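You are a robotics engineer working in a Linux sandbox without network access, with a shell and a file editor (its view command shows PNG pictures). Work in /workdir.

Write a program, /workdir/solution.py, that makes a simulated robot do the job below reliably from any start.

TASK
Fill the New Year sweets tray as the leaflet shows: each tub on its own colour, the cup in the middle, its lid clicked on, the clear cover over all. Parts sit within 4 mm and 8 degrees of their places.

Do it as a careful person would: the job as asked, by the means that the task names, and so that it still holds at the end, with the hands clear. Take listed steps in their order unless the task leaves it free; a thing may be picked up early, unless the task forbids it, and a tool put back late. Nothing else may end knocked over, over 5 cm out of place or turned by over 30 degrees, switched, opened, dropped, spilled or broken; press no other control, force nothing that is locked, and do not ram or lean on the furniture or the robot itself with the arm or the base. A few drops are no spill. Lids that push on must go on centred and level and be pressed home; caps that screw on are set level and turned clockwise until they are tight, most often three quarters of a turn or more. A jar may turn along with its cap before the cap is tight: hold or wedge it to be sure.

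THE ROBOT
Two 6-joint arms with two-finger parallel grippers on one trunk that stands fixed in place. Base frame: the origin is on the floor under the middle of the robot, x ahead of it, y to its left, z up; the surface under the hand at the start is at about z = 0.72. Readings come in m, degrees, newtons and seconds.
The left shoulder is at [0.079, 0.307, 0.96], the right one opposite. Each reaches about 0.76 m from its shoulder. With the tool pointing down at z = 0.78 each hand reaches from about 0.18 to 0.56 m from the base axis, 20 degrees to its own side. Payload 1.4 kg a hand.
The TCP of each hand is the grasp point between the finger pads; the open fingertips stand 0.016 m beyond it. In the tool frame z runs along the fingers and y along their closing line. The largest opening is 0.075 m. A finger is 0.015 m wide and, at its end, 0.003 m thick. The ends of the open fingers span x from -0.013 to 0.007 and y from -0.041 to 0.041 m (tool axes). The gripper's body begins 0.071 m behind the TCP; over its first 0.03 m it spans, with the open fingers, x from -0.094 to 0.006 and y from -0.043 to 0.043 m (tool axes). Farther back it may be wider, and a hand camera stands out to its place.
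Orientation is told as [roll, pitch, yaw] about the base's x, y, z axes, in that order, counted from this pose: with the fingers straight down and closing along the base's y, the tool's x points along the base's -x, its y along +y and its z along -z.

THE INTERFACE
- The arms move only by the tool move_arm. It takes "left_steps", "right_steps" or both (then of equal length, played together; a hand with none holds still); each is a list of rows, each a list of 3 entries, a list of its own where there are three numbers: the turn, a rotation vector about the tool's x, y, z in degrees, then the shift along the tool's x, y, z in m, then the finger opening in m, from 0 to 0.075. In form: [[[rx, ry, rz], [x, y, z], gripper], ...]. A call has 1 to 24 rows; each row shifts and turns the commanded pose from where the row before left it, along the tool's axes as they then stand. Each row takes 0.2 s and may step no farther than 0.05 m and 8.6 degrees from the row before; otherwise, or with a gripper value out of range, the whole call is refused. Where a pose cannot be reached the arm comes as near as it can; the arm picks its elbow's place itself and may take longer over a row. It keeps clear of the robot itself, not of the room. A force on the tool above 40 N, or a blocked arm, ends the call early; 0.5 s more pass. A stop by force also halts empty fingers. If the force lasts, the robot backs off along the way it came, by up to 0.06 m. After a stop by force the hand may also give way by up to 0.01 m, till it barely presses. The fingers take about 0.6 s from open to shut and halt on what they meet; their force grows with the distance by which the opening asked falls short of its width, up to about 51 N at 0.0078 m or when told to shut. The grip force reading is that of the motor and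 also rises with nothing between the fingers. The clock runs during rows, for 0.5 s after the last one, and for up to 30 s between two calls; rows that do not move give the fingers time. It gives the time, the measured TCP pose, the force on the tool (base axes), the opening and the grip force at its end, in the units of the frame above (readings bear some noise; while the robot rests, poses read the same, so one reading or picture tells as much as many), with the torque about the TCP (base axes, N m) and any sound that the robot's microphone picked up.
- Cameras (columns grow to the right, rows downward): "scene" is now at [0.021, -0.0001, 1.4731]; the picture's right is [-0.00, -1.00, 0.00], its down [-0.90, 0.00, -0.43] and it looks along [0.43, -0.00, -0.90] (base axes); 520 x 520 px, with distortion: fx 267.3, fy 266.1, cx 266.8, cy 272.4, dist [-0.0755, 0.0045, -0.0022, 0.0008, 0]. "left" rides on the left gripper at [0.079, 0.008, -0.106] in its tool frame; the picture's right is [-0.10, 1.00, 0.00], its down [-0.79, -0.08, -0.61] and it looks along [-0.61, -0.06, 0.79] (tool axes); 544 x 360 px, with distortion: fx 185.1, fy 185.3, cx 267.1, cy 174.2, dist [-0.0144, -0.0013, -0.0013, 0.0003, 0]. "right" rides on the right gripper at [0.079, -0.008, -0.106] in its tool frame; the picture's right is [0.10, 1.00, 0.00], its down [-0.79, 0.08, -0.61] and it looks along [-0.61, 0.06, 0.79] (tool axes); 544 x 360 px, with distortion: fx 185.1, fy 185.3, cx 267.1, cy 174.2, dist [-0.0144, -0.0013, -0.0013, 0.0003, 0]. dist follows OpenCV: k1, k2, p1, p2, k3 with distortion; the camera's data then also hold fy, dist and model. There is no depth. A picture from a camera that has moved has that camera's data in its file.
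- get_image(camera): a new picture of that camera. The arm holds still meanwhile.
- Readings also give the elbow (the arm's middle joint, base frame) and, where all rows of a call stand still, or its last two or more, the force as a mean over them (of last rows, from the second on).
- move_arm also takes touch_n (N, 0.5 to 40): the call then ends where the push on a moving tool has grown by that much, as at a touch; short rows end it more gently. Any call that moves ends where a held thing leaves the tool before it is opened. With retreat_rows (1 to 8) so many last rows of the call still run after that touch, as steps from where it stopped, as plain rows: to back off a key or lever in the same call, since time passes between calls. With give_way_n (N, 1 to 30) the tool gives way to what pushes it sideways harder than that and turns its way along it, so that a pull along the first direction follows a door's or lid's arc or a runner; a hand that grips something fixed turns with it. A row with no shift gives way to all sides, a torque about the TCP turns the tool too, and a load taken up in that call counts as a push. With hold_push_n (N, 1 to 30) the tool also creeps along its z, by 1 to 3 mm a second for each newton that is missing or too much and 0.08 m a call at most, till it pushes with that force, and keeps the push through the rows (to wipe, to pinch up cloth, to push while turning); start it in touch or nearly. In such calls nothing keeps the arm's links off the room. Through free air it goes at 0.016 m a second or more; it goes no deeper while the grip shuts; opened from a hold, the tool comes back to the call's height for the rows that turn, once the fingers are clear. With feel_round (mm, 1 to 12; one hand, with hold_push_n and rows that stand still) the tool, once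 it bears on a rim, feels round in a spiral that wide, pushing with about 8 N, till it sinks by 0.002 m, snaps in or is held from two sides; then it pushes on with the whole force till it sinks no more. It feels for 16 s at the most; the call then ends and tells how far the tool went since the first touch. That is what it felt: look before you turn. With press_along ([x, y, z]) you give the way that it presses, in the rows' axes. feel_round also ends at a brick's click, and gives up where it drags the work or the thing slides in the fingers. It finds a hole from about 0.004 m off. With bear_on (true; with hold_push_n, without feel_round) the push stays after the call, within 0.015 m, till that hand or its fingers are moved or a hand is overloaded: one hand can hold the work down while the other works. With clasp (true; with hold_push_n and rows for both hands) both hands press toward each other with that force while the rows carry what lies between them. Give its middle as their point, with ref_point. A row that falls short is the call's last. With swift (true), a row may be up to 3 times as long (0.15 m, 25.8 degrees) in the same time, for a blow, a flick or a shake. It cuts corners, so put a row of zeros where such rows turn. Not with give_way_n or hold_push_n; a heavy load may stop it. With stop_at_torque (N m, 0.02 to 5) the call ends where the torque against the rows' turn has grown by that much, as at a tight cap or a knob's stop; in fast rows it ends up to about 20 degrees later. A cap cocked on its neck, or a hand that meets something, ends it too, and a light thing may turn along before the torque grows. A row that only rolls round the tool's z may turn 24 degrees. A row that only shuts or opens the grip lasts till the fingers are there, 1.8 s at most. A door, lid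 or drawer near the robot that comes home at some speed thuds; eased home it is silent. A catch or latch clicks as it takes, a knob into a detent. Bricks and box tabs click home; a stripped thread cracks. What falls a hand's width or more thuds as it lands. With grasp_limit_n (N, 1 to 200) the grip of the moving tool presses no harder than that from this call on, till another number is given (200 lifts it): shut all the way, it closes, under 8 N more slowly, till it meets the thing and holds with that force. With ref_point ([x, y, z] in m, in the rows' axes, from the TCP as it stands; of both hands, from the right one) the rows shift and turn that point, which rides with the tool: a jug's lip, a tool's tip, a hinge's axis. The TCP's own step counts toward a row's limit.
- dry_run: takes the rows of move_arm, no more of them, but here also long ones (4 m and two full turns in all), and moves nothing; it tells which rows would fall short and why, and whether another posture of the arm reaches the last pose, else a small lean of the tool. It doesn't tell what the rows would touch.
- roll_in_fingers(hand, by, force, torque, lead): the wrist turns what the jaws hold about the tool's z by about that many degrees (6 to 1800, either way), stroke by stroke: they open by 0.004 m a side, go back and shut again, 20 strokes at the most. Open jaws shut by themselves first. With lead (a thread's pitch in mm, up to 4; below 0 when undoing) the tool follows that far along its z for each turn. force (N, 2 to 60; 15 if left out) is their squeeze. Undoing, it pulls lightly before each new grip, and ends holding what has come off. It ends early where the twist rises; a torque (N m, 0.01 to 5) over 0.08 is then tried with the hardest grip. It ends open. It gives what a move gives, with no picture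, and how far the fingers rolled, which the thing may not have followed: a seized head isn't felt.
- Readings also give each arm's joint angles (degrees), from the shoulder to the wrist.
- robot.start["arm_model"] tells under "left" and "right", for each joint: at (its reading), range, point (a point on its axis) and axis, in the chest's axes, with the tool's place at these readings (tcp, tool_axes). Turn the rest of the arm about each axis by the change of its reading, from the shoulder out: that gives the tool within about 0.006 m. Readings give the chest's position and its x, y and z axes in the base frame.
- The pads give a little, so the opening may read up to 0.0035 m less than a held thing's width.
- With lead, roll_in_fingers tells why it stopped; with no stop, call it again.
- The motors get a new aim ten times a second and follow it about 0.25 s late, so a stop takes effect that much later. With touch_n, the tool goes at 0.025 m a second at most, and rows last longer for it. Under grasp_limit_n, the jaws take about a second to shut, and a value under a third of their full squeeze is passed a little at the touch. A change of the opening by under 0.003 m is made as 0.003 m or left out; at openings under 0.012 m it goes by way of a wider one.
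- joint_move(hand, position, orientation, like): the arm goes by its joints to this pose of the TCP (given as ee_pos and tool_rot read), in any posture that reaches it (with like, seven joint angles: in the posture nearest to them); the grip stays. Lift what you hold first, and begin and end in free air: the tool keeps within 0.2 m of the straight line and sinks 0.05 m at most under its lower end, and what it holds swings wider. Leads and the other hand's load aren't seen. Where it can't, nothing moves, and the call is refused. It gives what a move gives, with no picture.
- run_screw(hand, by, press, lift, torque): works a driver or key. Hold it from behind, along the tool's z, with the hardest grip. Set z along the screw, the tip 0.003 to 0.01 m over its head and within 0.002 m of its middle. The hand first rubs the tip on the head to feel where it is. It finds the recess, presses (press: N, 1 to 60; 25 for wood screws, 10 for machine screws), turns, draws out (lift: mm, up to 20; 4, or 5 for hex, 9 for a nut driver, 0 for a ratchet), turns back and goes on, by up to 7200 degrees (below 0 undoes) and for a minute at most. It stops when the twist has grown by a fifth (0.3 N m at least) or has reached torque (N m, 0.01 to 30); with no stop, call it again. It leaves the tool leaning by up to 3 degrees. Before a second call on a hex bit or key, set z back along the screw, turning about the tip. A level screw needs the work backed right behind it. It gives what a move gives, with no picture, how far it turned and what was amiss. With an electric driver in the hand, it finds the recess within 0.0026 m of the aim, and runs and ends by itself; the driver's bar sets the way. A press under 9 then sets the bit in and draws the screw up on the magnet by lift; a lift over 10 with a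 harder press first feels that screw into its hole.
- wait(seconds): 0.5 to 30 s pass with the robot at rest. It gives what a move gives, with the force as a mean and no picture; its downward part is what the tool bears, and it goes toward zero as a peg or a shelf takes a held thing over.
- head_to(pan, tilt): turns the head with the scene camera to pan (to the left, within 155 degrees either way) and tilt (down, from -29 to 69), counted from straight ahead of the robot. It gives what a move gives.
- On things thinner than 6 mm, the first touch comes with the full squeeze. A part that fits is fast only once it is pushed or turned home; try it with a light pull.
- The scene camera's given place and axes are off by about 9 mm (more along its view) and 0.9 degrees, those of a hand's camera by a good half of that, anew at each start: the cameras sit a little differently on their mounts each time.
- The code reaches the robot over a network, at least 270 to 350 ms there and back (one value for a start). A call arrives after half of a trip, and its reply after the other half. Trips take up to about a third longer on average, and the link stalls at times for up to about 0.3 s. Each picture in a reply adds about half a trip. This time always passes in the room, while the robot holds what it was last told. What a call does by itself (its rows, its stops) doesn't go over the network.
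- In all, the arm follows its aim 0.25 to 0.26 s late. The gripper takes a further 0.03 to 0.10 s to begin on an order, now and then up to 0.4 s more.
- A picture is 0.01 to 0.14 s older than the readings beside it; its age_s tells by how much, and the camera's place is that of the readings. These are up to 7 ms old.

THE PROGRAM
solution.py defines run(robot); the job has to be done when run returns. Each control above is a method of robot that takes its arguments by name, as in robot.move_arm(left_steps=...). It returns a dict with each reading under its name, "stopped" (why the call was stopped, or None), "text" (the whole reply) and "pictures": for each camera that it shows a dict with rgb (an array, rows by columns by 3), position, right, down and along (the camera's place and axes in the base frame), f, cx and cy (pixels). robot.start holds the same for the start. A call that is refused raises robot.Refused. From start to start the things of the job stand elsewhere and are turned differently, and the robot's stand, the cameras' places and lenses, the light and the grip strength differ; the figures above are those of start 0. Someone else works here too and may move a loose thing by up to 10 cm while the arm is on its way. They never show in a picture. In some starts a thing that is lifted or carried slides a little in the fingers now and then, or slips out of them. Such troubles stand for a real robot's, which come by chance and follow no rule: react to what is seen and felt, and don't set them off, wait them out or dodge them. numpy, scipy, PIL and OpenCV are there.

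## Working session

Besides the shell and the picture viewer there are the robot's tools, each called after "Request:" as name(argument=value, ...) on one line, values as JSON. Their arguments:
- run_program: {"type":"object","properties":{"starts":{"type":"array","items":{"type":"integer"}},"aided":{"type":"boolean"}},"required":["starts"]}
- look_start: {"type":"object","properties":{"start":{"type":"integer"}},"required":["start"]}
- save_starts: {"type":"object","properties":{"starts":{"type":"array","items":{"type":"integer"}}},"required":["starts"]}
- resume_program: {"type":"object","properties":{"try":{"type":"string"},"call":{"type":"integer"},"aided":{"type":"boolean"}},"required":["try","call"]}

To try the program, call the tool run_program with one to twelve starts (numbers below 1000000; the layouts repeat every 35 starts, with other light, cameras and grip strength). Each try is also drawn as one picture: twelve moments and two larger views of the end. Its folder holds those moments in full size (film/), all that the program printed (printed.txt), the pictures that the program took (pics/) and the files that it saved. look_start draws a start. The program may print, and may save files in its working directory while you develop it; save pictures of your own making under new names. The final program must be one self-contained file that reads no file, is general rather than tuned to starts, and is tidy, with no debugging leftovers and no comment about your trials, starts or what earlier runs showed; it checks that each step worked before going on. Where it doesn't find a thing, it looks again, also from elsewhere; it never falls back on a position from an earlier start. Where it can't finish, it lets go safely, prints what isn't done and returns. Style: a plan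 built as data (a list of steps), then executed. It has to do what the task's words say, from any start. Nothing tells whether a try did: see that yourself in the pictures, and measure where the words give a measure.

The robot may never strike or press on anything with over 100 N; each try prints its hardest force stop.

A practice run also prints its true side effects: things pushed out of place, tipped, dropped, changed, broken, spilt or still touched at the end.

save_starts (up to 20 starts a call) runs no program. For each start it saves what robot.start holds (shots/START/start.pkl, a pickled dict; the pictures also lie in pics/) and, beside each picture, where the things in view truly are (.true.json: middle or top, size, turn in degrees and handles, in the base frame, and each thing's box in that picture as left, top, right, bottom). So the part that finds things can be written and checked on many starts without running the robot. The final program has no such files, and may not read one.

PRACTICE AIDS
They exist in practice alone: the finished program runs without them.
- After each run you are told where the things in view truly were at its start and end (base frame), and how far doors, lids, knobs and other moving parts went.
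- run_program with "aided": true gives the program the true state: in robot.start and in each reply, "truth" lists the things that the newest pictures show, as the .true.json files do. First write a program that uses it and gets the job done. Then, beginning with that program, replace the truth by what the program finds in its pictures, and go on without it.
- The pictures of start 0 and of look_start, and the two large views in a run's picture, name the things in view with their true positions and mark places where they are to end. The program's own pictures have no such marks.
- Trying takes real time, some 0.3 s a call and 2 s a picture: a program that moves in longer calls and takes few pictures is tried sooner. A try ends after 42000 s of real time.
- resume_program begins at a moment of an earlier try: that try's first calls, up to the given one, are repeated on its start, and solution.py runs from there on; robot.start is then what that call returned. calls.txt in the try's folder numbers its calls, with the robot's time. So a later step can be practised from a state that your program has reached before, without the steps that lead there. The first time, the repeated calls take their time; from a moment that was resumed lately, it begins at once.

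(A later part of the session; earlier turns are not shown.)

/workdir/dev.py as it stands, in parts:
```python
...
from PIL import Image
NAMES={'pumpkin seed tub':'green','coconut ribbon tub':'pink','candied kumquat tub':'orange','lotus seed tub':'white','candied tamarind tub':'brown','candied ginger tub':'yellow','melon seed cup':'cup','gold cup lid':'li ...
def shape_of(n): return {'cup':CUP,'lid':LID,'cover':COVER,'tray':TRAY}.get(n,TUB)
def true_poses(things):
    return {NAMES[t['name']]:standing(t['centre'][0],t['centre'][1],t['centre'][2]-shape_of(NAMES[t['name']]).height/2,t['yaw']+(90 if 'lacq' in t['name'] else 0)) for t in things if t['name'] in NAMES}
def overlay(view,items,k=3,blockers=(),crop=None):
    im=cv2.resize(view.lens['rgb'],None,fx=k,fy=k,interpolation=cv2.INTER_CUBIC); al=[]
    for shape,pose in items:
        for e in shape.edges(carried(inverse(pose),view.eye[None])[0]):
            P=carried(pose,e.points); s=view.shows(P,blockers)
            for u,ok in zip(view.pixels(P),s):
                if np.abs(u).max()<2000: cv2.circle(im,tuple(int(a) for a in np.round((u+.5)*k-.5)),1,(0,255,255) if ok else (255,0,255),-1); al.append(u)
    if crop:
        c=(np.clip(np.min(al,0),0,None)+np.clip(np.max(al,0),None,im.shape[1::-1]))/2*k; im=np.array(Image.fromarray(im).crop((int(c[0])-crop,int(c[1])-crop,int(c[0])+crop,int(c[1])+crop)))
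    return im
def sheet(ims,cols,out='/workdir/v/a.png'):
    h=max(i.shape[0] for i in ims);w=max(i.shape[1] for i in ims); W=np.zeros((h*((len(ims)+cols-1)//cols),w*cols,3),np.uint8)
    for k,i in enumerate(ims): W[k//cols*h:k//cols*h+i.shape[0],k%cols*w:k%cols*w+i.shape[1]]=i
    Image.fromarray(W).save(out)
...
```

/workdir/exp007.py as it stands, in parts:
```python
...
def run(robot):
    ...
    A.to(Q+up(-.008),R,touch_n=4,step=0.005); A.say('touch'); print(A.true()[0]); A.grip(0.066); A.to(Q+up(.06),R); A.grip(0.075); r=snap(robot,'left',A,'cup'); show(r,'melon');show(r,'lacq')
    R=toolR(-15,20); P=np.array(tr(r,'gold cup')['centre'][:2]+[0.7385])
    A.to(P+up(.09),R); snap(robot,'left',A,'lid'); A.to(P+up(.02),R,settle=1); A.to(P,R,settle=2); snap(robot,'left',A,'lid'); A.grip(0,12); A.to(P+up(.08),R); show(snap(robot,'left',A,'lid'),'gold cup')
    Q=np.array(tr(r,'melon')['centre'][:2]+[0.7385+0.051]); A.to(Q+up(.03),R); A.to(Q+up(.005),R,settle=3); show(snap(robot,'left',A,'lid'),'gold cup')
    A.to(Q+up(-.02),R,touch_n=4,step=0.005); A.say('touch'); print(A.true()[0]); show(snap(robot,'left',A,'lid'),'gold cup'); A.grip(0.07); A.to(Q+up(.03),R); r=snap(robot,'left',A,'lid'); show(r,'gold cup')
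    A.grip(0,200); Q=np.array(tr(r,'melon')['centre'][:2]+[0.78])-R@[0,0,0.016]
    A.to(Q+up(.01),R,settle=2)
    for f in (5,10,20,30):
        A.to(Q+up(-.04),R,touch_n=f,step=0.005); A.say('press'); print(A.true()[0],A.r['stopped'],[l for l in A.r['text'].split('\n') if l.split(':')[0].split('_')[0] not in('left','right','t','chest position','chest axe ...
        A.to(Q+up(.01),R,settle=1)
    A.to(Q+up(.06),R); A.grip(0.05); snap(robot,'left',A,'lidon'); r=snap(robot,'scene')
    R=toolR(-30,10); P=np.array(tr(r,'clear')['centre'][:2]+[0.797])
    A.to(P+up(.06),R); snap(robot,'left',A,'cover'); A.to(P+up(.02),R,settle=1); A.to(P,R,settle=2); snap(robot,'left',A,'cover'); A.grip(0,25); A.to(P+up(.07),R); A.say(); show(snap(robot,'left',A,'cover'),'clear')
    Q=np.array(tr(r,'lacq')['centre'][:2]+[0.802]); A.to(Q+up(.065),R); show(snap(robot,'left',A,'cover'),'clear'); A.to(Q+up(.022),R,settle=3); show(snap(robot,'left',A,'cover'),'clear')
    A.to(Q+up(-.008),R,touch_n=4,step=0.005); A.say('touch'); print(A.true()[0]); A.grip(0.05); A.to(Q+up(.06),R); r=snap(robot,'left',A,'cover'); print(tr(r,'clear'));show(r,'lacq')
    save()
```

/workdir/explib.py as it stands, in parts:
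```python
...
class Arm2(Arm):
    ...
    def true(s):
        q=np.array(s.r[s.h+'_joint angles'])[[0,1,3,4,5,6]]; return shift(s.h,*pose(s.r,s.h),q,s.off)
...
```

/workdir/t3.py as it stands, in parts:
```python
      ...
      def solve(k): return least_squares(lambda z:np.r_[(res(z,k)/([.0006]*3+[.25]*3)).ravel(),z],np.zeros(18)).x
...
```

```bash
cd /workdir
cat > src/a_geometry.py <<'E'
"""Fill the New Year sweets tray: six tubs, the cup, its lid and the clear cover.

The head camera finds the things roughly. Each arm then calibrates itself on the tray and on its
own fingers, and its hand camera measures each thing before it is gripped, while it is held and
after it is set down. Poses are 4 x 4 matrices in the base frame; units are m, degrees and N.
"""
from collections import Counter
from dataclasses import dataclass, field
from functools import cached_property
from itertools import product

import cv2
import numpy as np
from scipy import ndimage
from scipy.optimize import least_squares, linear_sum_assignment
from scipy.spatial import ConvexHull
from scipy.spatial.transform import Rotation


class Trouble(Exception):
    """A step did not go as planned; the executor looks again and tries anew."""


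# ---------------------------------------------------------------- poses

inverse, norm = np.linalg.inv, np.linalg.norm
UP = np.array([0.0, 0.0, 1.0])


def shift(x=0.0, y=0.0, z=0.0):
    """Pure translations; the arguments broadcast."""
    xyz = np.stack(np.broadcast_arrays(x, y, z), -1)
    pose = np.tile(np.eye(4), xyz.shape[:-1] + (1, 1))
    pose[..., :3, 3] = xyz
    return pose


def turn(axis, degrees):
    """Pure rotations about x, y or z."""
    angle = np.radians(degrees)
    i, j = {"x": (1, 2), "y": (2, 0), "z": (0, 1)}[axis]
    pose = np.tile(np.eye(4), np.shape(angle) + (1, 1))
    pose[..., i, i] = pose[..., j, j] = np.cos(angle)
    pose[..., j, i], pose[..., i, j] = np.sin(angle), -np.sin(angle)
    return pose


def standing(x, y, z, yaw=0.0):
    return shift(x, y, z) @ turn("z", yaw)


def nudged(pose, change):
    """The pose shifted by change[:3] and turned about its origin by the rotation vector change[3:]."""
    new = pose.copy()
    new[:3, :3] = Rotation.from_rotvec(change[3:], degrees=True).as_matrix() @ pose[:3, :3]
    new[:3, 3] += change[:3]
    return new


def difference(new, old):
    """The change for which nudged(old, change) is new."""
    spin = Rotation.from_matrix(new[:3, :3] @ old[:3, :3].T).as_rotvec(degrees=True)
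    return np.r_[new[:3, 3] - old[:3, 3], spin]


def is_near(one, other, distance, angle):
    change = difference(one, other)
    return norm(change[:3]) < distance and norm(change[3:]) < angle


def carried(pose, points):
    return points @ np.swapaxes(pose[..., :3, :3], -1, -2) + pose[..., None, :3, 3]


def yaw_of(pose):
    return np.degrees(np.arctan2(pose[..., 1, 0], pose[..., 0, 0]))


def tilt_of(pose):
    return np.degrees(np.arccos(np.clip(pose[..., 2, 2], -1, 1)))


def wrapped(degrees, period=360):
    return (degrees + period / 2) % period - period / 2


def heading(degrees):
    angle = np.radians(degrees)
    return np.stack([np.cos(angle), np.sin(angle), np.zeros_like(angle)], -1)


def unit(vectors):
    return vectors / np.maximum(norm(vectors, axis=-1, keepdims=True), 1e-12)


def span(low, high, step):
    return np.arange(low, high + step / 2, step)


def lattice(*axes):
    """All combinations of the given values, one a row."""
    return np.array(list(product(*axes)), float)


# ---------------------------------------------------------------- the things

TABLE = 0.72
TRAY_FLOOR, TRAY_TOP, SEAT_DISTANCE, LID_SEAT = 0.007, 0.019, 0.0604, 0.040
SPOTS = 0.0607 * heading(30.0 + 60 * np.arange(6)) + 0.0063 * UP


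@dataclass
class Edge:
    """Points on a line that a picture shows as a step (inner side higher) or a ridge in a channel."""
    channel: str
    points: np.ndarray
    outward: np.ndarray
    ridge: float = 0.0
    along: np.ndarray = None

    def __post_init__(self):
        if self.along is None:
            self.along = np.cross(UP, self.outward)


@dataclass(eq=False)
class Shape:
    """A thing's form in its own frame, whose origin is the middle of its foot.

    The profile lists (growth of the outline, height). Solids are convex, given by their corners.
    It is gripped across its width with that force, the fingertips at the height hold.
    """
    outline: Edge
    profile: list
    lines: list
    solids: list
    face: np.ndarray = None
    width: float = 0.0
    hold: float = 0.0
    force: float = 12.0
    is_round: bool = True

    @cached_property
    def planes(self):
        return [planes_around(corners) for corners in self.solids]

    @cached_property
    def corners(self):
        return np.vstack(self.solids)

    @property
    def height(self):
        return self.corners[:, 2].max()

    @property
    def radius(self):
        return norm(self.corners[:, :2], axis=1).max()

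    def edges(self, eye):
        """The lines, and the silhouette as seen from eye, which is given in the thing's frame."""
        if self.outline is None:
            return self.lines
        rim, steps = self.outline, np.array(self.profile)
        sight = eye[..., None, :] - rim.points - UP * steps[:, 1].mean()
        slope = -(sight * rim.outward).sum(-1) / np.maximum(sight[..., 2], 0.005)
        grow, z = np.moveaxis(steps[np.argmax(steps[:, 0] + slope[..., None] * steps[:, 1], -1)], -1, 0)
        points = rim.points + grow[..., None] * rim.outward + z[..., None] * UP
        return [Edge(rim.channel, points, rim.outward)] + self.lines


@dataclass
class Assembly:
    """Shapes at fixed poses, seen as one body."""
    parts: list

    def edges(self, eye):
        eye = eye.reshape(-1, 3).mean(0)
        for shape, pose in self.parts:
            others = solids_of([part for part in self.parts if part[1] is not pose])
            for edge in shape.edges(carried(inverse(pose), eye[None])[0]):
                points, axes = carried(pose, edge.points), pose[:3, :3].T
                seen = unhidden(eye, points, others)
                yield Edge(edge.channel, points[seen], edge.outward[seen] @ axes, edge.ridge, edge.along[seen] @ axes)


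def planes_around(corners):
    return np.unique(ConvexHull(corners).equations.round(6), axis=0)


def solids_of(parts):
    """The planes of all convex solids of these (shape, pose) pairs."""
    return [planes @ inverse(pose) for shape, pose in parts for planes in shape.planes]


def unhidden(eye, points, solids):
    """Which points have none of the solids between them and the eye."""
    seen = np.ones(points.shape[:-1], bool)
    for planes in solids:
        start = planes[:, :3] @ eye + planes[:, 3] - 0.001
        rate = (points - eye) @ planes[:, :3].T
        cross = -start / np.where(np.abs(rate) < 1e-9, 1e-9, rate)
        enter, leave = np.where(rate < 0, cross, 0).max(-1), np.where(rate >= 0, cross, 1).min(-1)
        seen &= enter >= np.minimum(leave, 1)
    return seen


def circle(channel, radius, z=0.0, count=40, middle=0.0, ridge=0.0):
    outward = heading(np.arange(count) * 360 / count)
    return Edge(channel, middle + radius * outward + z * UP, outward, ridge)


def straight(channel, start, end, count, ridge=0.0, outward=None):
    along = np.tile(unit(end - start), (count, 1))
    points = start + np.linspace(0.1, 0.9, count)[:, None] * (end - start)
    return Edge(channel, points, np.cross(along, UP) if outward is None else 0 * along + outward, ridge, along)


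def joined(edges):
    parts = [np.concatenate([getattr(edge, name) for edge in edges]) for name in ("points", "outward", "along")]
    return Edge(edges[0].channel, parts[0], parts[1], edges[0].ridge, parts[2])


def prism(points, low, high):
    return np.vstack([points + low * UP, points + high * UP])


def drum(radius, low, high, count=24):
    return prism(circle("", radius, count=count).points, low, high)


def disc(radius, z):
    return np.vstack([circle("", share * radius, z, 8).points for share in (0.4, 1)])


def wedge(inset, z=0.0, ridge=0.0):
    """A tub's outline and its corners; x points from the flat side to the curved one."""
    radius, flat, gap = 0.0874 - inset, 0.0335 + inset, 0.0026 + inset
    half_angle = 30 - np.degrees(np.arcsin(gap / radius))
    half_flat = (flat / 2 - gap) / np.cos(np.radians(30))
    apex = np.array([-SEAT_DISTANCE, 0, z])
    arc = apex + radius * heading(np.linspace(-half_angle, half_angle, 9))
    left, right = apex + [flat, half_flat, 0], apex + [flat, -half_flat, 0]
    outward = heading(np.linspace(-half_angle, half_angle, 16) * 0.9)
    outline = joined([Edge("light", apex + radius * outward, outward, ridge), straight("light", arc[-1], left, 10),
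                      straight("light", left, right, 7), straight("light", right, arc[0], 10)])
    return outline, np.vstack([arc, left, right])


def tray_lines():
    corners = heading(np.arange(7) * 60.0)
    top = 0.018 * UP
    ribs = [straight("gold", top + 0.0356 * a, top + end, count, ridge=0.003)
            for a, b in zip(corners, corners[1:]) for end, count in ((0.0356 * b, 6), (0.089 * a, 9))]
    return [joined(ribs), joined([circle("green", 0.0162, count=12, middle=spot) for spot in SPOTS])]


TRAY = Shape(circle("red", 0.0998, count=72), [(0, 0.0036), (0, 0.006), (-0.008, TRAY_TOP)], tray_lines(),
             [drum(0.0995, 0, TRAY_FLOOR, 36), drum(0.0925, 0, TRAY_TOP, 36)], circle("", 0.085, 0.012, 18).points)
TUB = Shape(wedge(0)[0], [(0, 0.0005), (0, 0.034)], [wedge(0.0008, 0.034, ridge=0.002)[0]],
            [prism(wedge(0)[1], 0, 0.034)], np.vstack([wedge(0.009, 0.034)[1], disc(0.009, 0.034)]),
            width=0.054, hold=0.019, is_round=False)
CUP = Shape(circle("light", 0.0275), [(0, 0.0005), (0, 0.0408), (-0.002, 0.046)],
            [circle("light", 0.0246, 0.046, ridge=0.002)], [drum(0.028, 0, 0.046)], disc(0.016, 0.046),
            width=0.056, hold=0.033)
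LID = Shape(circle("gold", 0.0282), [(0, 0.0015), (0, 0.0097), (-0.0015, 0.011)], [],
            [drum(0.0285, 0, 0.011)], disc(0.022, 0.011), width=0.057, hold=0.002)
COVER = Shape(circle("gold", 0.0123, count=20), [(0, 0.0575), (0, 0.0774), (-0.001, 0.078)],
              [circle("red", 0.0955, 0.005, 72, ridge=0.007)], [drum(0.097, 0, 0.057, 36), drum(0.013, 0.057, 0.078)],
              disc(0.007, 0.075), width=0.026, hold=0.062, force=25.0)

# Each thing's shape and the tint of its face against the mat: logs of red/green, blue/green and brightness.
THINGS = {
    "tray": (TRAY, (1.10, -0.05, -0.95)),
    "green tub": (TUB, (-0.15, -0.44, -0.17)),
    "pink tub": (TUB, (0.20, 0.01, 0.34)),
    "orange tub": (TUB, (0.39, -0.40, -0.02)),
    "white tub": (TUB, (0.05, -0.09, 0.35)),
    "brown tub": (TUB, (0.25, -0.15, -0.24)),
    "yellow tub": (TUB, (0.12, -0.55, 0.16)),
    "cup": (CUP, (1.05, -0.08, -0.57)),
    "lid": (LID, (0.27, -0.95, -0.25)),
    "cover": (COVER, (0.24, -0.90, -0.20)),
}
SHAPES = {name: shape for name, (shape, _) in THINGS.items()}
TUBS = [name for name, shape in SHAPES.items() if shape is TUB]
E
cat > src/b_vision.py <<'E'


# ---------------------------------------------------------------- seeing

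CELL = 0.004
CELL_X, CELL_Y = span(0.16, 0.88, CELL), span(-0.68, 0.68, CELL)
CELLS = lattice(CELL_X, CELL_Y, [TABLE]).reshape(len(CELL_X), len(CELL_Y), 3)


class View:
    """A picture, the pose of its camera, and the channels in which edges are sought."""

    def __init__(self, picture):
        self.picture = picture
        self.pose = shift(*picture["position"])
        axes = np.array([picture["right"], picture["down"], picture["along"]]).T
        self.pose[:3, :3] = Rotation.from_matrix(axes).as_matrix()
        self.rgb = cv2.GaussianBlur(picture["rgb"].astype(np.float32), (0, 0), 0.6)
        level = cv2.GaussianBlur(self.rgb.max(-1), (0, 0), 10) + 25
        red, green, blue = np.moveaxis(self.rgb, -1, 0) / level
        light = (green + blue) / 2
        self.channels = {"light": light, "dark": -light, "green": 1.5 * green,
                         "red": 1.5 * (red - green), "gold": 2 * (green - blue)}
        self.blockers = []

    @property
    def eye(self):
        return self.pose[:3, 3]

    def pixels(self, points):
        local = (points - self.eye) @ self.pose[:3, :3]
        depth = np.maximum(local[..., 2], 1e-3)
        x, y = np.clip(local[..., 0] / depth, -2, 2), np.clip(local[..., 1] / depth, -2, 2)
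        lens = self.picture
        k1, k2, p1, p2, k3 = lens["dist"]
        rr = x * x + y * y
        radial = 1 + rr * (k1 + rr * (k2 + rr * k3))
        u = x * radial + 2 * p1 * x * y + p2 * (rr + 2 * x * x)
        v = y * radial + 2 * p2 * x * y + p1 * (rr + 2 * y * y)
        return np.stack([lens["f"] * u + lens["cx"], lens["fy"] * v + lens["cy"]], -1)

    def shows(self, points, blockers=()):
        """Which points lie in the picture with nothing in front of them."""
        pixels = self.pixels(points)
        inside = ((pixels > 4) & (pixels < np.array(self.rgb.shape[1::-1]) - 5)).all(-1)
        return inside & unhidden(self.eye, points, [*self.blockers, *blockers])

    def raw_tints(self, points):
        pixels = self.pixels(points)
        red, green, blue = (np.log(sample(self.rgb[..., k], pixels) + 12) for k in range(3))
        return np.stack([red - green, blue - green, (red + green + blue) / 3], -1)

    @cached_property
    def mat_tint(self):
        """The commonest grey on the table in front of the robot."""
        points = CELLS[(np.abs(CELLS - [0.4, 0, TABLE]) < [0.18, 0.4, 1]).all(-1)][::5]
        tints = self.raw_tints(points[self.shows(points)])
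        tints = tints[(np.abs(tints[:, :2]) < 0.3).all(1) & (tints[:, 2] > 4.2)]
        if len(tints) < 20:
            raise Trouble("the mat is not in view")
        alike = norm((tints[:, None] - tints[::10]) / [0.03, 0.03, 0.15], axis=-1) < 1
        return tints[alike[:, alike.sum(0).argmax()]].mean(0)

    def tints(self, points):
        return self.raw_tints(points) - self.mat_tint

    @cached_property
    def bare(self):
        """The cells of the table that show the bare mat."""
        tints = cv2.GaussianBlur(self.tints(CELLS), (0, 0), 1)
        grey = (norm(tints[..., :2], axis=-1) < 0.09) & (tints[..., 2] > -0.55) & (tints[..., 2] < 0.3)
        patches, _ = ndimage.label(ndimage.binary_opening(grey & self.shows(CELLS), iterations=1))
        large = np.bincount(patches.ravel())[patches] * CELL ** 2 > 0.004
        return (patches > 0) & large

    def traced(self, edge, poses):
        """An edge's points in the base frame, their pixels and the outward normals there."""
        points = carried(poses, edge.points)
        axes = np.swapaxes(poses[..., :3, :3], -1, -2)
        pixels = self.pixels(points)
        normal = unit(self.pixels(points + 1e-4 * edge.along @ axes) - pixels)[..., ::-1] * [1, -1]
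        side = ((self.pixels(points + 1e-4 * edge.outward @ axes) - pixels) * normal).sum(-1)
        return points, pixels, normal * np.sign(side)[..., None]

    def contrast(self, edge, pixels, normal, points, slack=0.0):
        """How strongly the picture shows that kind of edge at these pixels."""
        channel = self.channels[edge.channel]
        if not edge.ridge:
            reach = normal * (1.0 + slack)
            return sample(channel, pixels - reach) - sample(channel, pixels + reach)
        width = edge.ridge * self.picture["f"] / norm(points - self.eye, axis=-1)
        reach = normal * (np.maximum(0.8 * width, 1.8) + slack)[..., None]
        sides = sample(channel, pixels - reach), sample(channel, pixels + reach)
        return 1.5 * (sample(channel, pixels) - 0.3 * np.maximum(*sides) - 0.35 * (sides[0] + sides[1]))


def sample(image, pixels):
    return ndimage.map_coordinates(image, [pixels[..., 1], pixels[..., 0]], order=1, mode="nearest")


def scores(view, shape, poses, blockers=(), slack=0.0):
    """For each pose, how well the picture shows the shape's edges there: about 0 to 1."""
    results = []
    for batch in np.array_split(poses, len(poses) // 1000 + 1):
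        total, count, most = 0.0, 0.0, 0
        for edge in shape.edges(carried(inverse(batch), view.eye[None])[:, 0]):
            points, pixels, normal = view.traced(edge, batch)
            seen = view.shows(points, blockers)
            total = total + (np.tanh(view.contrast(edge, pixels, normal, points, slack) / 0.2) * seen).sum(-1)
            count, most = count + seen.sum(-1), most + seen.shape[-1]
        results.append(total / np.maximum(count, 0.3 * most))
    return np.concatenate(results)


def search(view, shape, pose, reach, step, yaws=(0,), heights=(0,), blockers=()):
    """The best of the poses within reach of this one, turned by those yaws and raised by those heights."""
    dx, dy, dz, yaw = lattice(span(-reach, reach, step), span(-reach, reach, step), heights, yaws).T
    poses = shift(dx, dy, dz) @ pose @ turn("z", yaw)
    slack = 0.4 * step * view.picture["f"] / norm(pose[:3, 3] - view.eye)
    return poses[np.argmax(scores(view, shape, poses, blockers, slack))]


def edge_hits(view, shape, pose, reach, blockers):
    """Per visible model point: its place on the thing, and the nearest edge's pixel, normal and weight."""
    offsets = span(-reach, reach, 0.25)
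    hits = []
    for edge in shape.edges(carried(inverse(pose), view.eye[None])[0]):
        points, pixels, normal = view.traced(edge, pose)
        track = pixels[:, None] + offsets[:, None] * normal[:, None]
        response = view.contrast(edge, track, normal[:, None], points[:, None])
        peak = np.zeros(response.shape, bool)
        peak[:, 1:-1] = (response[:, 1:-1] >= response[:, :-2]) & (response[:, 1:-1] > response[:, 2:])
        merit = np.where(peak, np.clip(response, 0, 0.6), 0) * np.exp(-0.5 * (offsets / (0.7 * reach)) ** 2)
        rows, best = np.arange(len(points)), merit.argmax(1)
        weight = np.where(peak[rows, best], np.clip((response[rows, best] - 0.04) / 0.1, 0, 1), 0)
        seen = view.shows(points, blockers)
        hits.append([edge.points[seen], track[rows, best][seen], normal[seen], weight[seen]])
    return [np.concatenate(column) for column in zip(*hits)]


def fit(view, shape, pose, spread, blockers=(), reaches=(5, 3, 2, 2)):
    """Move the shape onto its edges; spread says how far each of the six freedoms may stray.

    Returns the pose and the share of the visible edges that agree with it.
    """
    spread, change, first = np.array(spread), np.zeros(6), pose
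    for reach in reaches:
        points, targets, normal, weight = edge_hits(view, shape, pose, reach, blockers)
        if weight.sum() < 8:
            return pose, 0.0

        def misses(trial):
            return ((view.pixels(carried(nudged(first, trial * spread), points)) - targets) * normal).sum(-1)

        for _ in range(4):
            miss = misses(change)
            slope = np.stack([(misses(change + 1e-3 * axis) - miss) / 1e-3 for axis in np.eye(6)], 1)
            trust = weight / (1 + (miss / (0.3 * reach)) ** 2) / 0.8 ** 2
            change = change - np.linalg.solve(slope.T * trust @ slope + np.eye(6), slope.T @ (trust * miss) + change)
        pose = nudged(first, change * spread)
    return pose, float(((np.abs(misses(change)) < 1.0) * weight).sum() / max(len(weight), 25))


def tint_errors(name, tints):
    """How far tints lie from the thing's own; 1 is the limit. Gold and lacquer shine, so they vary more."""
    shape, own = THINGS[name]
    limits = {TUB: (0.12, 0.14, 0.4), CUP: (0.4, 0.2, 0.6), TRAY: (0.6, 0.3, 1.2)}.get(shape, (0.3, 0.55, 1.3))
    return norm((tints - own) / limits, axis=-1)


def discover(view, name, blockers=(), shunned=()):
    """Seek a thing on the whole table. Returns its likeliest pose, or None."""
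    shape = SHAPES[name]
    cells = CELLS[ndimage.distance_transform_edt(~view.bare) * CELL < shape.radius + 0.035]
    cells = cells[view.shows(cells + shape.face.mean(0))]
    for place in shunned:
        cells = cells[norm(cells[:, :2] - place[:2], axis=1) > 0.03]
    face = shape.face if shape.is_round else disc(0.012, shape.height)
    cells = cells[(tint_errors(name, view.tints(cells[:, None] + face)) < 1.2).mean(1) > 0.55]
    if not len(cells):
        return None
    yaws = {TUB: span(0, 350, 10), TRAY: span(-30, 25, 5)}.get(shape, [0.0])
    poses = shift(*cells.T)[:, None] @ turn("z", yaws)
    slack = 0.4 * CELL * view.picture["f"] / norm(cells - view.eye, axis=1).mean()
    merits = scores(view, shape, poses.reshape(-1, 4, 4), blockers, slack).reshape(len(cells), -1)
    found = []
    while len(found) < 6 and merits.max() > 0:
        cell, yaw = np.unravel_index(merits.argmax(), merits.shape)
        merits[norm(cells - cells[cell], axis=1) < 0.012] = 0
        pose, _ = fit(view, shape, poses[cell, yaw], [0.006, 0.006, 0.001, 0.3, 0.3, 8], blockers,
                      reaches=(2 + 2 * slack, 2, 2))
        error = tint_errors(name, np.median(view.tints(carried(pose, shape.face)), 0))
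        found.append((scores(view, shape, pose[None], blockers)[0] - 0.3 * max(error - 0.5, 0), pose))
    merit, pose = max(found, key=lambda entry: entry[0], default=(0, None))
    return pose if merit > 0.3 else None
E
python - <<'E'
s=open('/workdir/dev.py').read()
s=s.replace("'green','coconut ribbon tub':'pink','candied kumquat tub':'orange','lotus seed tub':'white','candied tamarind tub':'brown','candied ginger tub':'yellow'","'green tub','coconut ribbon tub':'pink tub','candied kumquat tub':'orange tub','lotus seed tub':'white tub','candied tamarind tub':'brown tub','candied ginger tub':'yellow tub'").replace("view.lens","view.picture")
open('/workdir/dev.py','w').write(s)
E
cat > t7.py <<'E'
from dev import *
import time,sys
S=scores; last=[0]
ims=[]; st={}
for s in range(35):
    d=pickle.load(open(f'shots/{s}/start.pkl','rb')); v=View(d['pictures']['scene']); T=true_poses(json.load(open(f'shots/{s}/pics/000_scene.true.json'))['things']); t=time.time()
    F={n:discover(v,n) for n in THINGS}; o=[]
    ok=[n for n in T if F[n] is not None and norm(F[n][:2,3]-T[n][:2,3])<0.035]; off=np.median([F[n][:2,3]-T[n][:2,3] for n in ok],0)
    for n in THINGS:
        sc=F[n] is not None and round(scores(v,SHAPES[n],F[n][None])[0],2)
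        if n in ok:
            dy=wrapped(yaw_of(F[n])-yaw_of(T[n]),60 if n=='tray' else 360) if n=='tray' or n in TUBS else 0; e=norm(F[n][:2,3]-T[n][:2,3]-off)*1e3
            st.setdefault(n,[]).append([sc,e,abs(dy),tint_errors(n,np.median(v.tints(carried(F[n],SHAPES[n].face)),0))])
            if abs(dy)>8 or e>12: o.append(f'{n}: off {e:.0f}mm {dy:.0f}deg s{sc}')
        elif F[n] is None: o.append(f'{n}: none'+('' if n in T else '(hidden)'))
        else: o.append(f'{n}: FALSE s{sc} at {np.round(F[n][:2,3],2)}'+('' if n in T else '(hidden)'))
        if n in T and (n not in ok or abs(dy)>8): ims.append(overlay(v,[(SHAPES[n],shift(*off)@T[n])],4,crop=90))
    print(s,round(time.time()-t,1),'; '.join(o))
for n,a in st.items(): print(n,len(a),np.round(np.percentile(a,[5,50,95],axis=0).T,2).tolist())
sheet(ims,10)
E
python t7.py
```

```text
Still running in the background as job /tmp/bash_jobs.1000/f8775742f430 (pid 2272).
```

View /workdir/v/a.png

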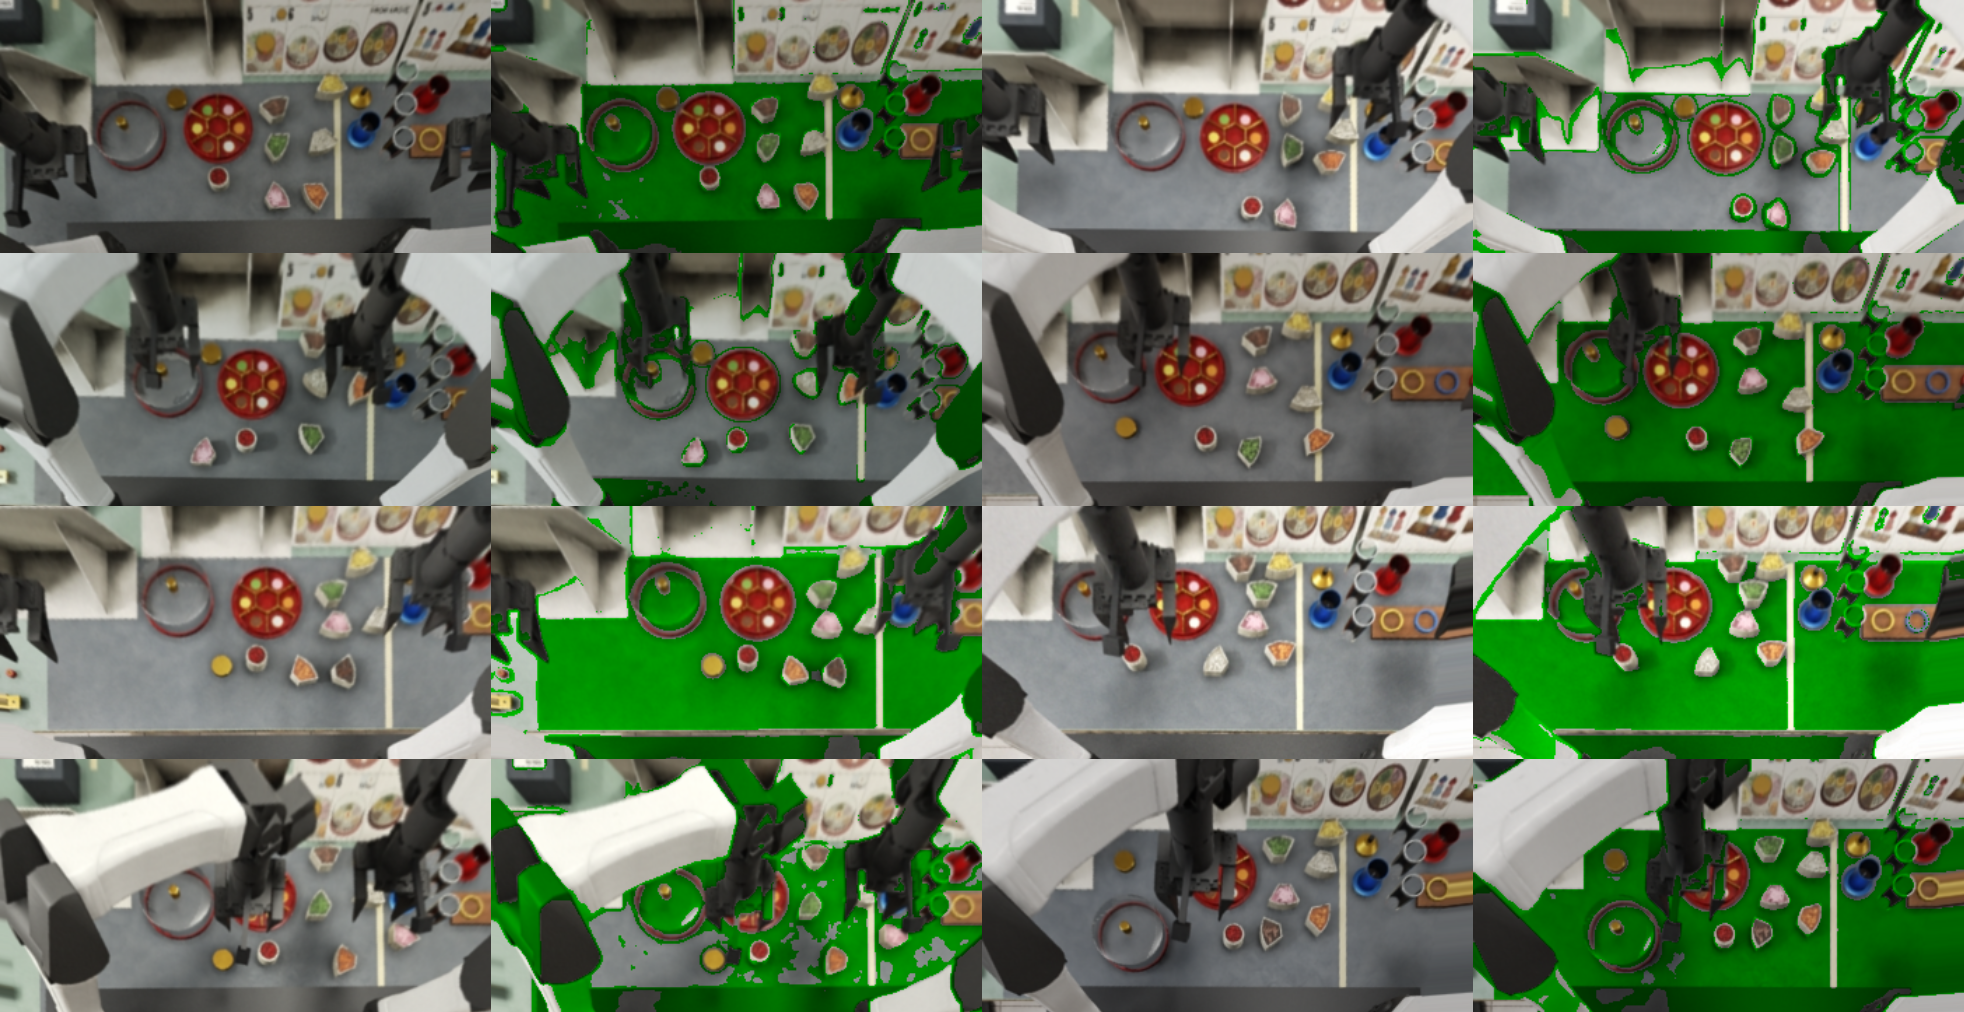

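```bash
kill -- -$(cat /tmp/bash_jobs.1000/f8775742f430/pid); cd /workdir && cat > t8.py <<'E'
from dev import *
import time,dev
S=scores
def sc(v,sh,p,*a,**k):
    if len(p)>1: print('   poses',len(p),end=' ')
    return S(v,sh,p,*a,**k)
dev.scores=sc
d=pickle.load(open(f'shots/1/start.pkl','rb')); v=View(d['pictures']['scene'])
for n in THINGS:
    t=time.time(); p=discover(v,n); print(n,round(time.time()-t,2),p is not None and np.round(p[:2,3],3))
E
timeout 200 python t8.py
```

```text
   poses 660 tray 0.27 [0.472 0.078]
   poses 3528 green tub 0.22 [ 0.413 -0.084]
   poses 8604 pink tub 0.33 [ 0.266 -0.083]
   poses 17352 orange tub 0.52 [ 0.277 -0.194]
   poses 589536 white tub 13.56 [ 0.425 -0.21 ]
   poses 10260 brown tub 0.39 [ 0.513 -0.082]
   poses 36 yellow tub 0.12 False
   poses 364 cup 0.15 [0.32  0.074]
   poses 684 lid 0.15 [0.553 0.195]
   poses 1191 cover 0.21 [0.453 0.324]
```

```bash
cd /workdir && python - <<'E'
s=open('src/b_vision.py').read()
old=s[s.index("    cells = cells[(tint_errors(name, view.tints(cells[:, None] + face))"):s.index("    if not len(cells):")]
new='''    ring = circle("", shape.radius + 0.012, shape.height / 2, 12).points
    inside, around = ((tint_errors(name, view.tints(cells[:, None] + points)) < 1.2).mean(1) for points in (face, ring))
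    best = np.argsort(around - inside)[:350]
    cells = cells[best[inside[best] > 0.55]]
'''
open('src/b_vision.py','w').write(s.replace(old,new))
E
timeout 500 python t7.py
```

```text
0 3.7 white tub: off 2mm -124deg s0.41; yellow tub: none
1 3.7 white tub: none; yellow tub: none
2 3.9 yellow tub: off 5mm -128deg s0.34; lid: FALSE s0.96 at [ 0.59 -0.27]
3 4.3 white tub: none; lid: FALSE s0.95 at [ 0.55 -0.34]; cover: none
4 3.8 yellow tub: none
5 3.8 white tub: FALSE s0.74 at [ 0.42 -0.24]; yellow tub: none; lid: none
6 3.7 white tub: off 16mm 120deg s0.42; brown tub: off 2mm -80deg s0.42; yellow tub: none
7 3.7 green tub: off 3mm -145deg s0.39; white tub: FALSE s0.45 at [ 0.61 -0.56]; lid: FALSE s0.97 at [ 0.56 -0.4 ]
8 4.4 orange tub: FALSE s0.39 at [ 0.52 -0.65]; white tub: none; yellow tub: none; lid: FALSE s0.96 at [ 0.66 -0.47]; cover: none
9 3.9 white tub: FALSE s0.44 at [0.89 0.54]; yellow tub: none; lid: FALSE s0.95 at [ 0.59 -0.48]
10 4.0 
11 3.4 white tub: off 28mm 11deg s0.44; yellow tub: none; lid: FALSE s0.53 at [ 0.3  -0.21]
12 4.0 tray: FALSE s0.89 at [0.5  0.13]; orange tub: FALSE s0.34 at [ 0.43 -0.48]; white tub: FALSE s0.72 at [ 0.46 -0.09]; brown tub: FALSE s0.35 at [ 0.58 -0.04]; yellow tub: none; cup: none; lid: FALSE s0.99 at [0.59 0.25]; cover: FALSE s0.43 at [0.49 0.39]
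13 4.3 white tub: none
14 3.9 yellow tub: none; lid: FALSE s0.92 at [ 0.56 -0.42]; cover: none
15 3.9 white tub: none
16 4.3 white tub: FALSE s0.35 at [ 0.68 -0.42]; lid: FALSE s0.94 at [ 0.63 -0.27]
17 4.1 white tub: off 12mm 152deg s0.5; yellow tub: none; lid: off 14mm 0deg s0.64
18 3.8 white tub: FALSE s0.5 at [0.48 0.22]; yellow tub: none; cover: none
19 3.9 white tub: FALSE s0.33 at [ 0.61 -0.63]; lid: FALSE s0.94 at [ 0.55 -0.33]; cover: none
20 3.9 orange tub: FALSE s0.35 at [ 0.48 -0.5 ]; white tub: none; yellow tub: none; lid: FALSE s0.49 at [ 0.47 -0.5 ]
21 4.0 tray: none; white tub: none; yellow tub: none
22 4.5 yellow tub: none; lid: FALSE s0.94 at [ 0.6  -0.32]
23 4.0 white tub: FALSE s0.35 at [ 0.51 -0.39]; yellow tub: none; lid: FALSE s0.5 at [ 0.3  -0.37]
24 3.6 yellow tub: none
25 4.1 white tub: FALSE s0.35 at [ 0.59 -0.06]; lid: FALSE s0.95 at [ 0.54 -0.45]
26 3.8 white tub: none; yellow tub: none; lid: FALSE s0.95 at [ 0.53 -0.33]; cover: none
27 4.1 pink tub: none; white tub: none; lid: FALSE s0.85 at [ 0.6  -0.33]
28 3.8 tray: none; yellow tub: off 2mm 128deg s0.32
29 4.0 white tub: FALSE s0.43 at [ 0.7  -0.57]; yellow tub: none; cover: none
30 3.8 white tub: FALSE s0.39 at [0.66 0.07]; yellow tub: none; lid: FALSE s0.55 at [ 0.23 -0.28]
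31 3.8 brown tub: none; lid: FALSE s0.79 at [ 0.48 -0.15]; cover: none
32 3.8 white tub: FALSE s0.32 at [ 0.6  -0.38]; yellow tub: none
33 3.8 white tub: FALSE s0.38 at [0.74 0.2 ]; yellow tub: none; lid: FALSE s0.54 at [ 0.4  -0.12]
34 4.2 yellow tub: none; lid: FALSE s0.69 at [ 0.23 -0.34]
tray 32 [[0.59, 0.81, 0.89], [0.27, 1.44, 3.44], [0.03, 0.34, 1.11], [0.29, 0.34, 0.56]]
green tub 35 [[0.48, 0.73, 0.91], [0.58, 1.78, 4.24], [0.08, 0.62, 2.05], [0.24, 0.43, 0.67]]
pink tub 34 [[0.46, 0.7, 0.84], [0.42, 1.62, 3.61], [0.16, 0.67, 2.24], [0.16, 0.44, 0.64]]
orange tub 32 [[0.5, 0.68, 0.81], [0.31, 1.99, 5.55], [0.14, 0.65, 1.9], [0.16, 0.45, 0.76]]
white tub 13 [[0.42, 0.5, 0.67], [1.3, 2.65, 20.72], [0.85, 2.63, 134.84], [0.06, 0.15, 0.26]]
brown tub 33 [[0.35, 0.61, 0.87], [0.39, 1.76, 5.32], [0.17, 1.13, 3.2], [0.16, 0.32, 0.5]]
cup 34 [[0.41, 0.62, 0.82], [0.65, 2.02, 4.85], [0.0, 0.0, 0.0], [0.06, 0.13, 0.39]]
lid 14 [[0.76, 0.99, 1.0], [1.11, 2.52, 9.23], [0.0, 0.0, 0.0], [0.13, 0.28, 0.58]]
cover 26 [[0.5, 0.68, 0.82], [2.05, 4.14, 10.18], [0.0, 0.0, 0.0], [0.1, 0.19, 0.29]]
yellow tub 12 [[0.33, 0.52, 0.79], [0.33, 1.91, 4.58], [0.08, 0.88, 128.35], [0.15, 0.36, 0.61]]
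```

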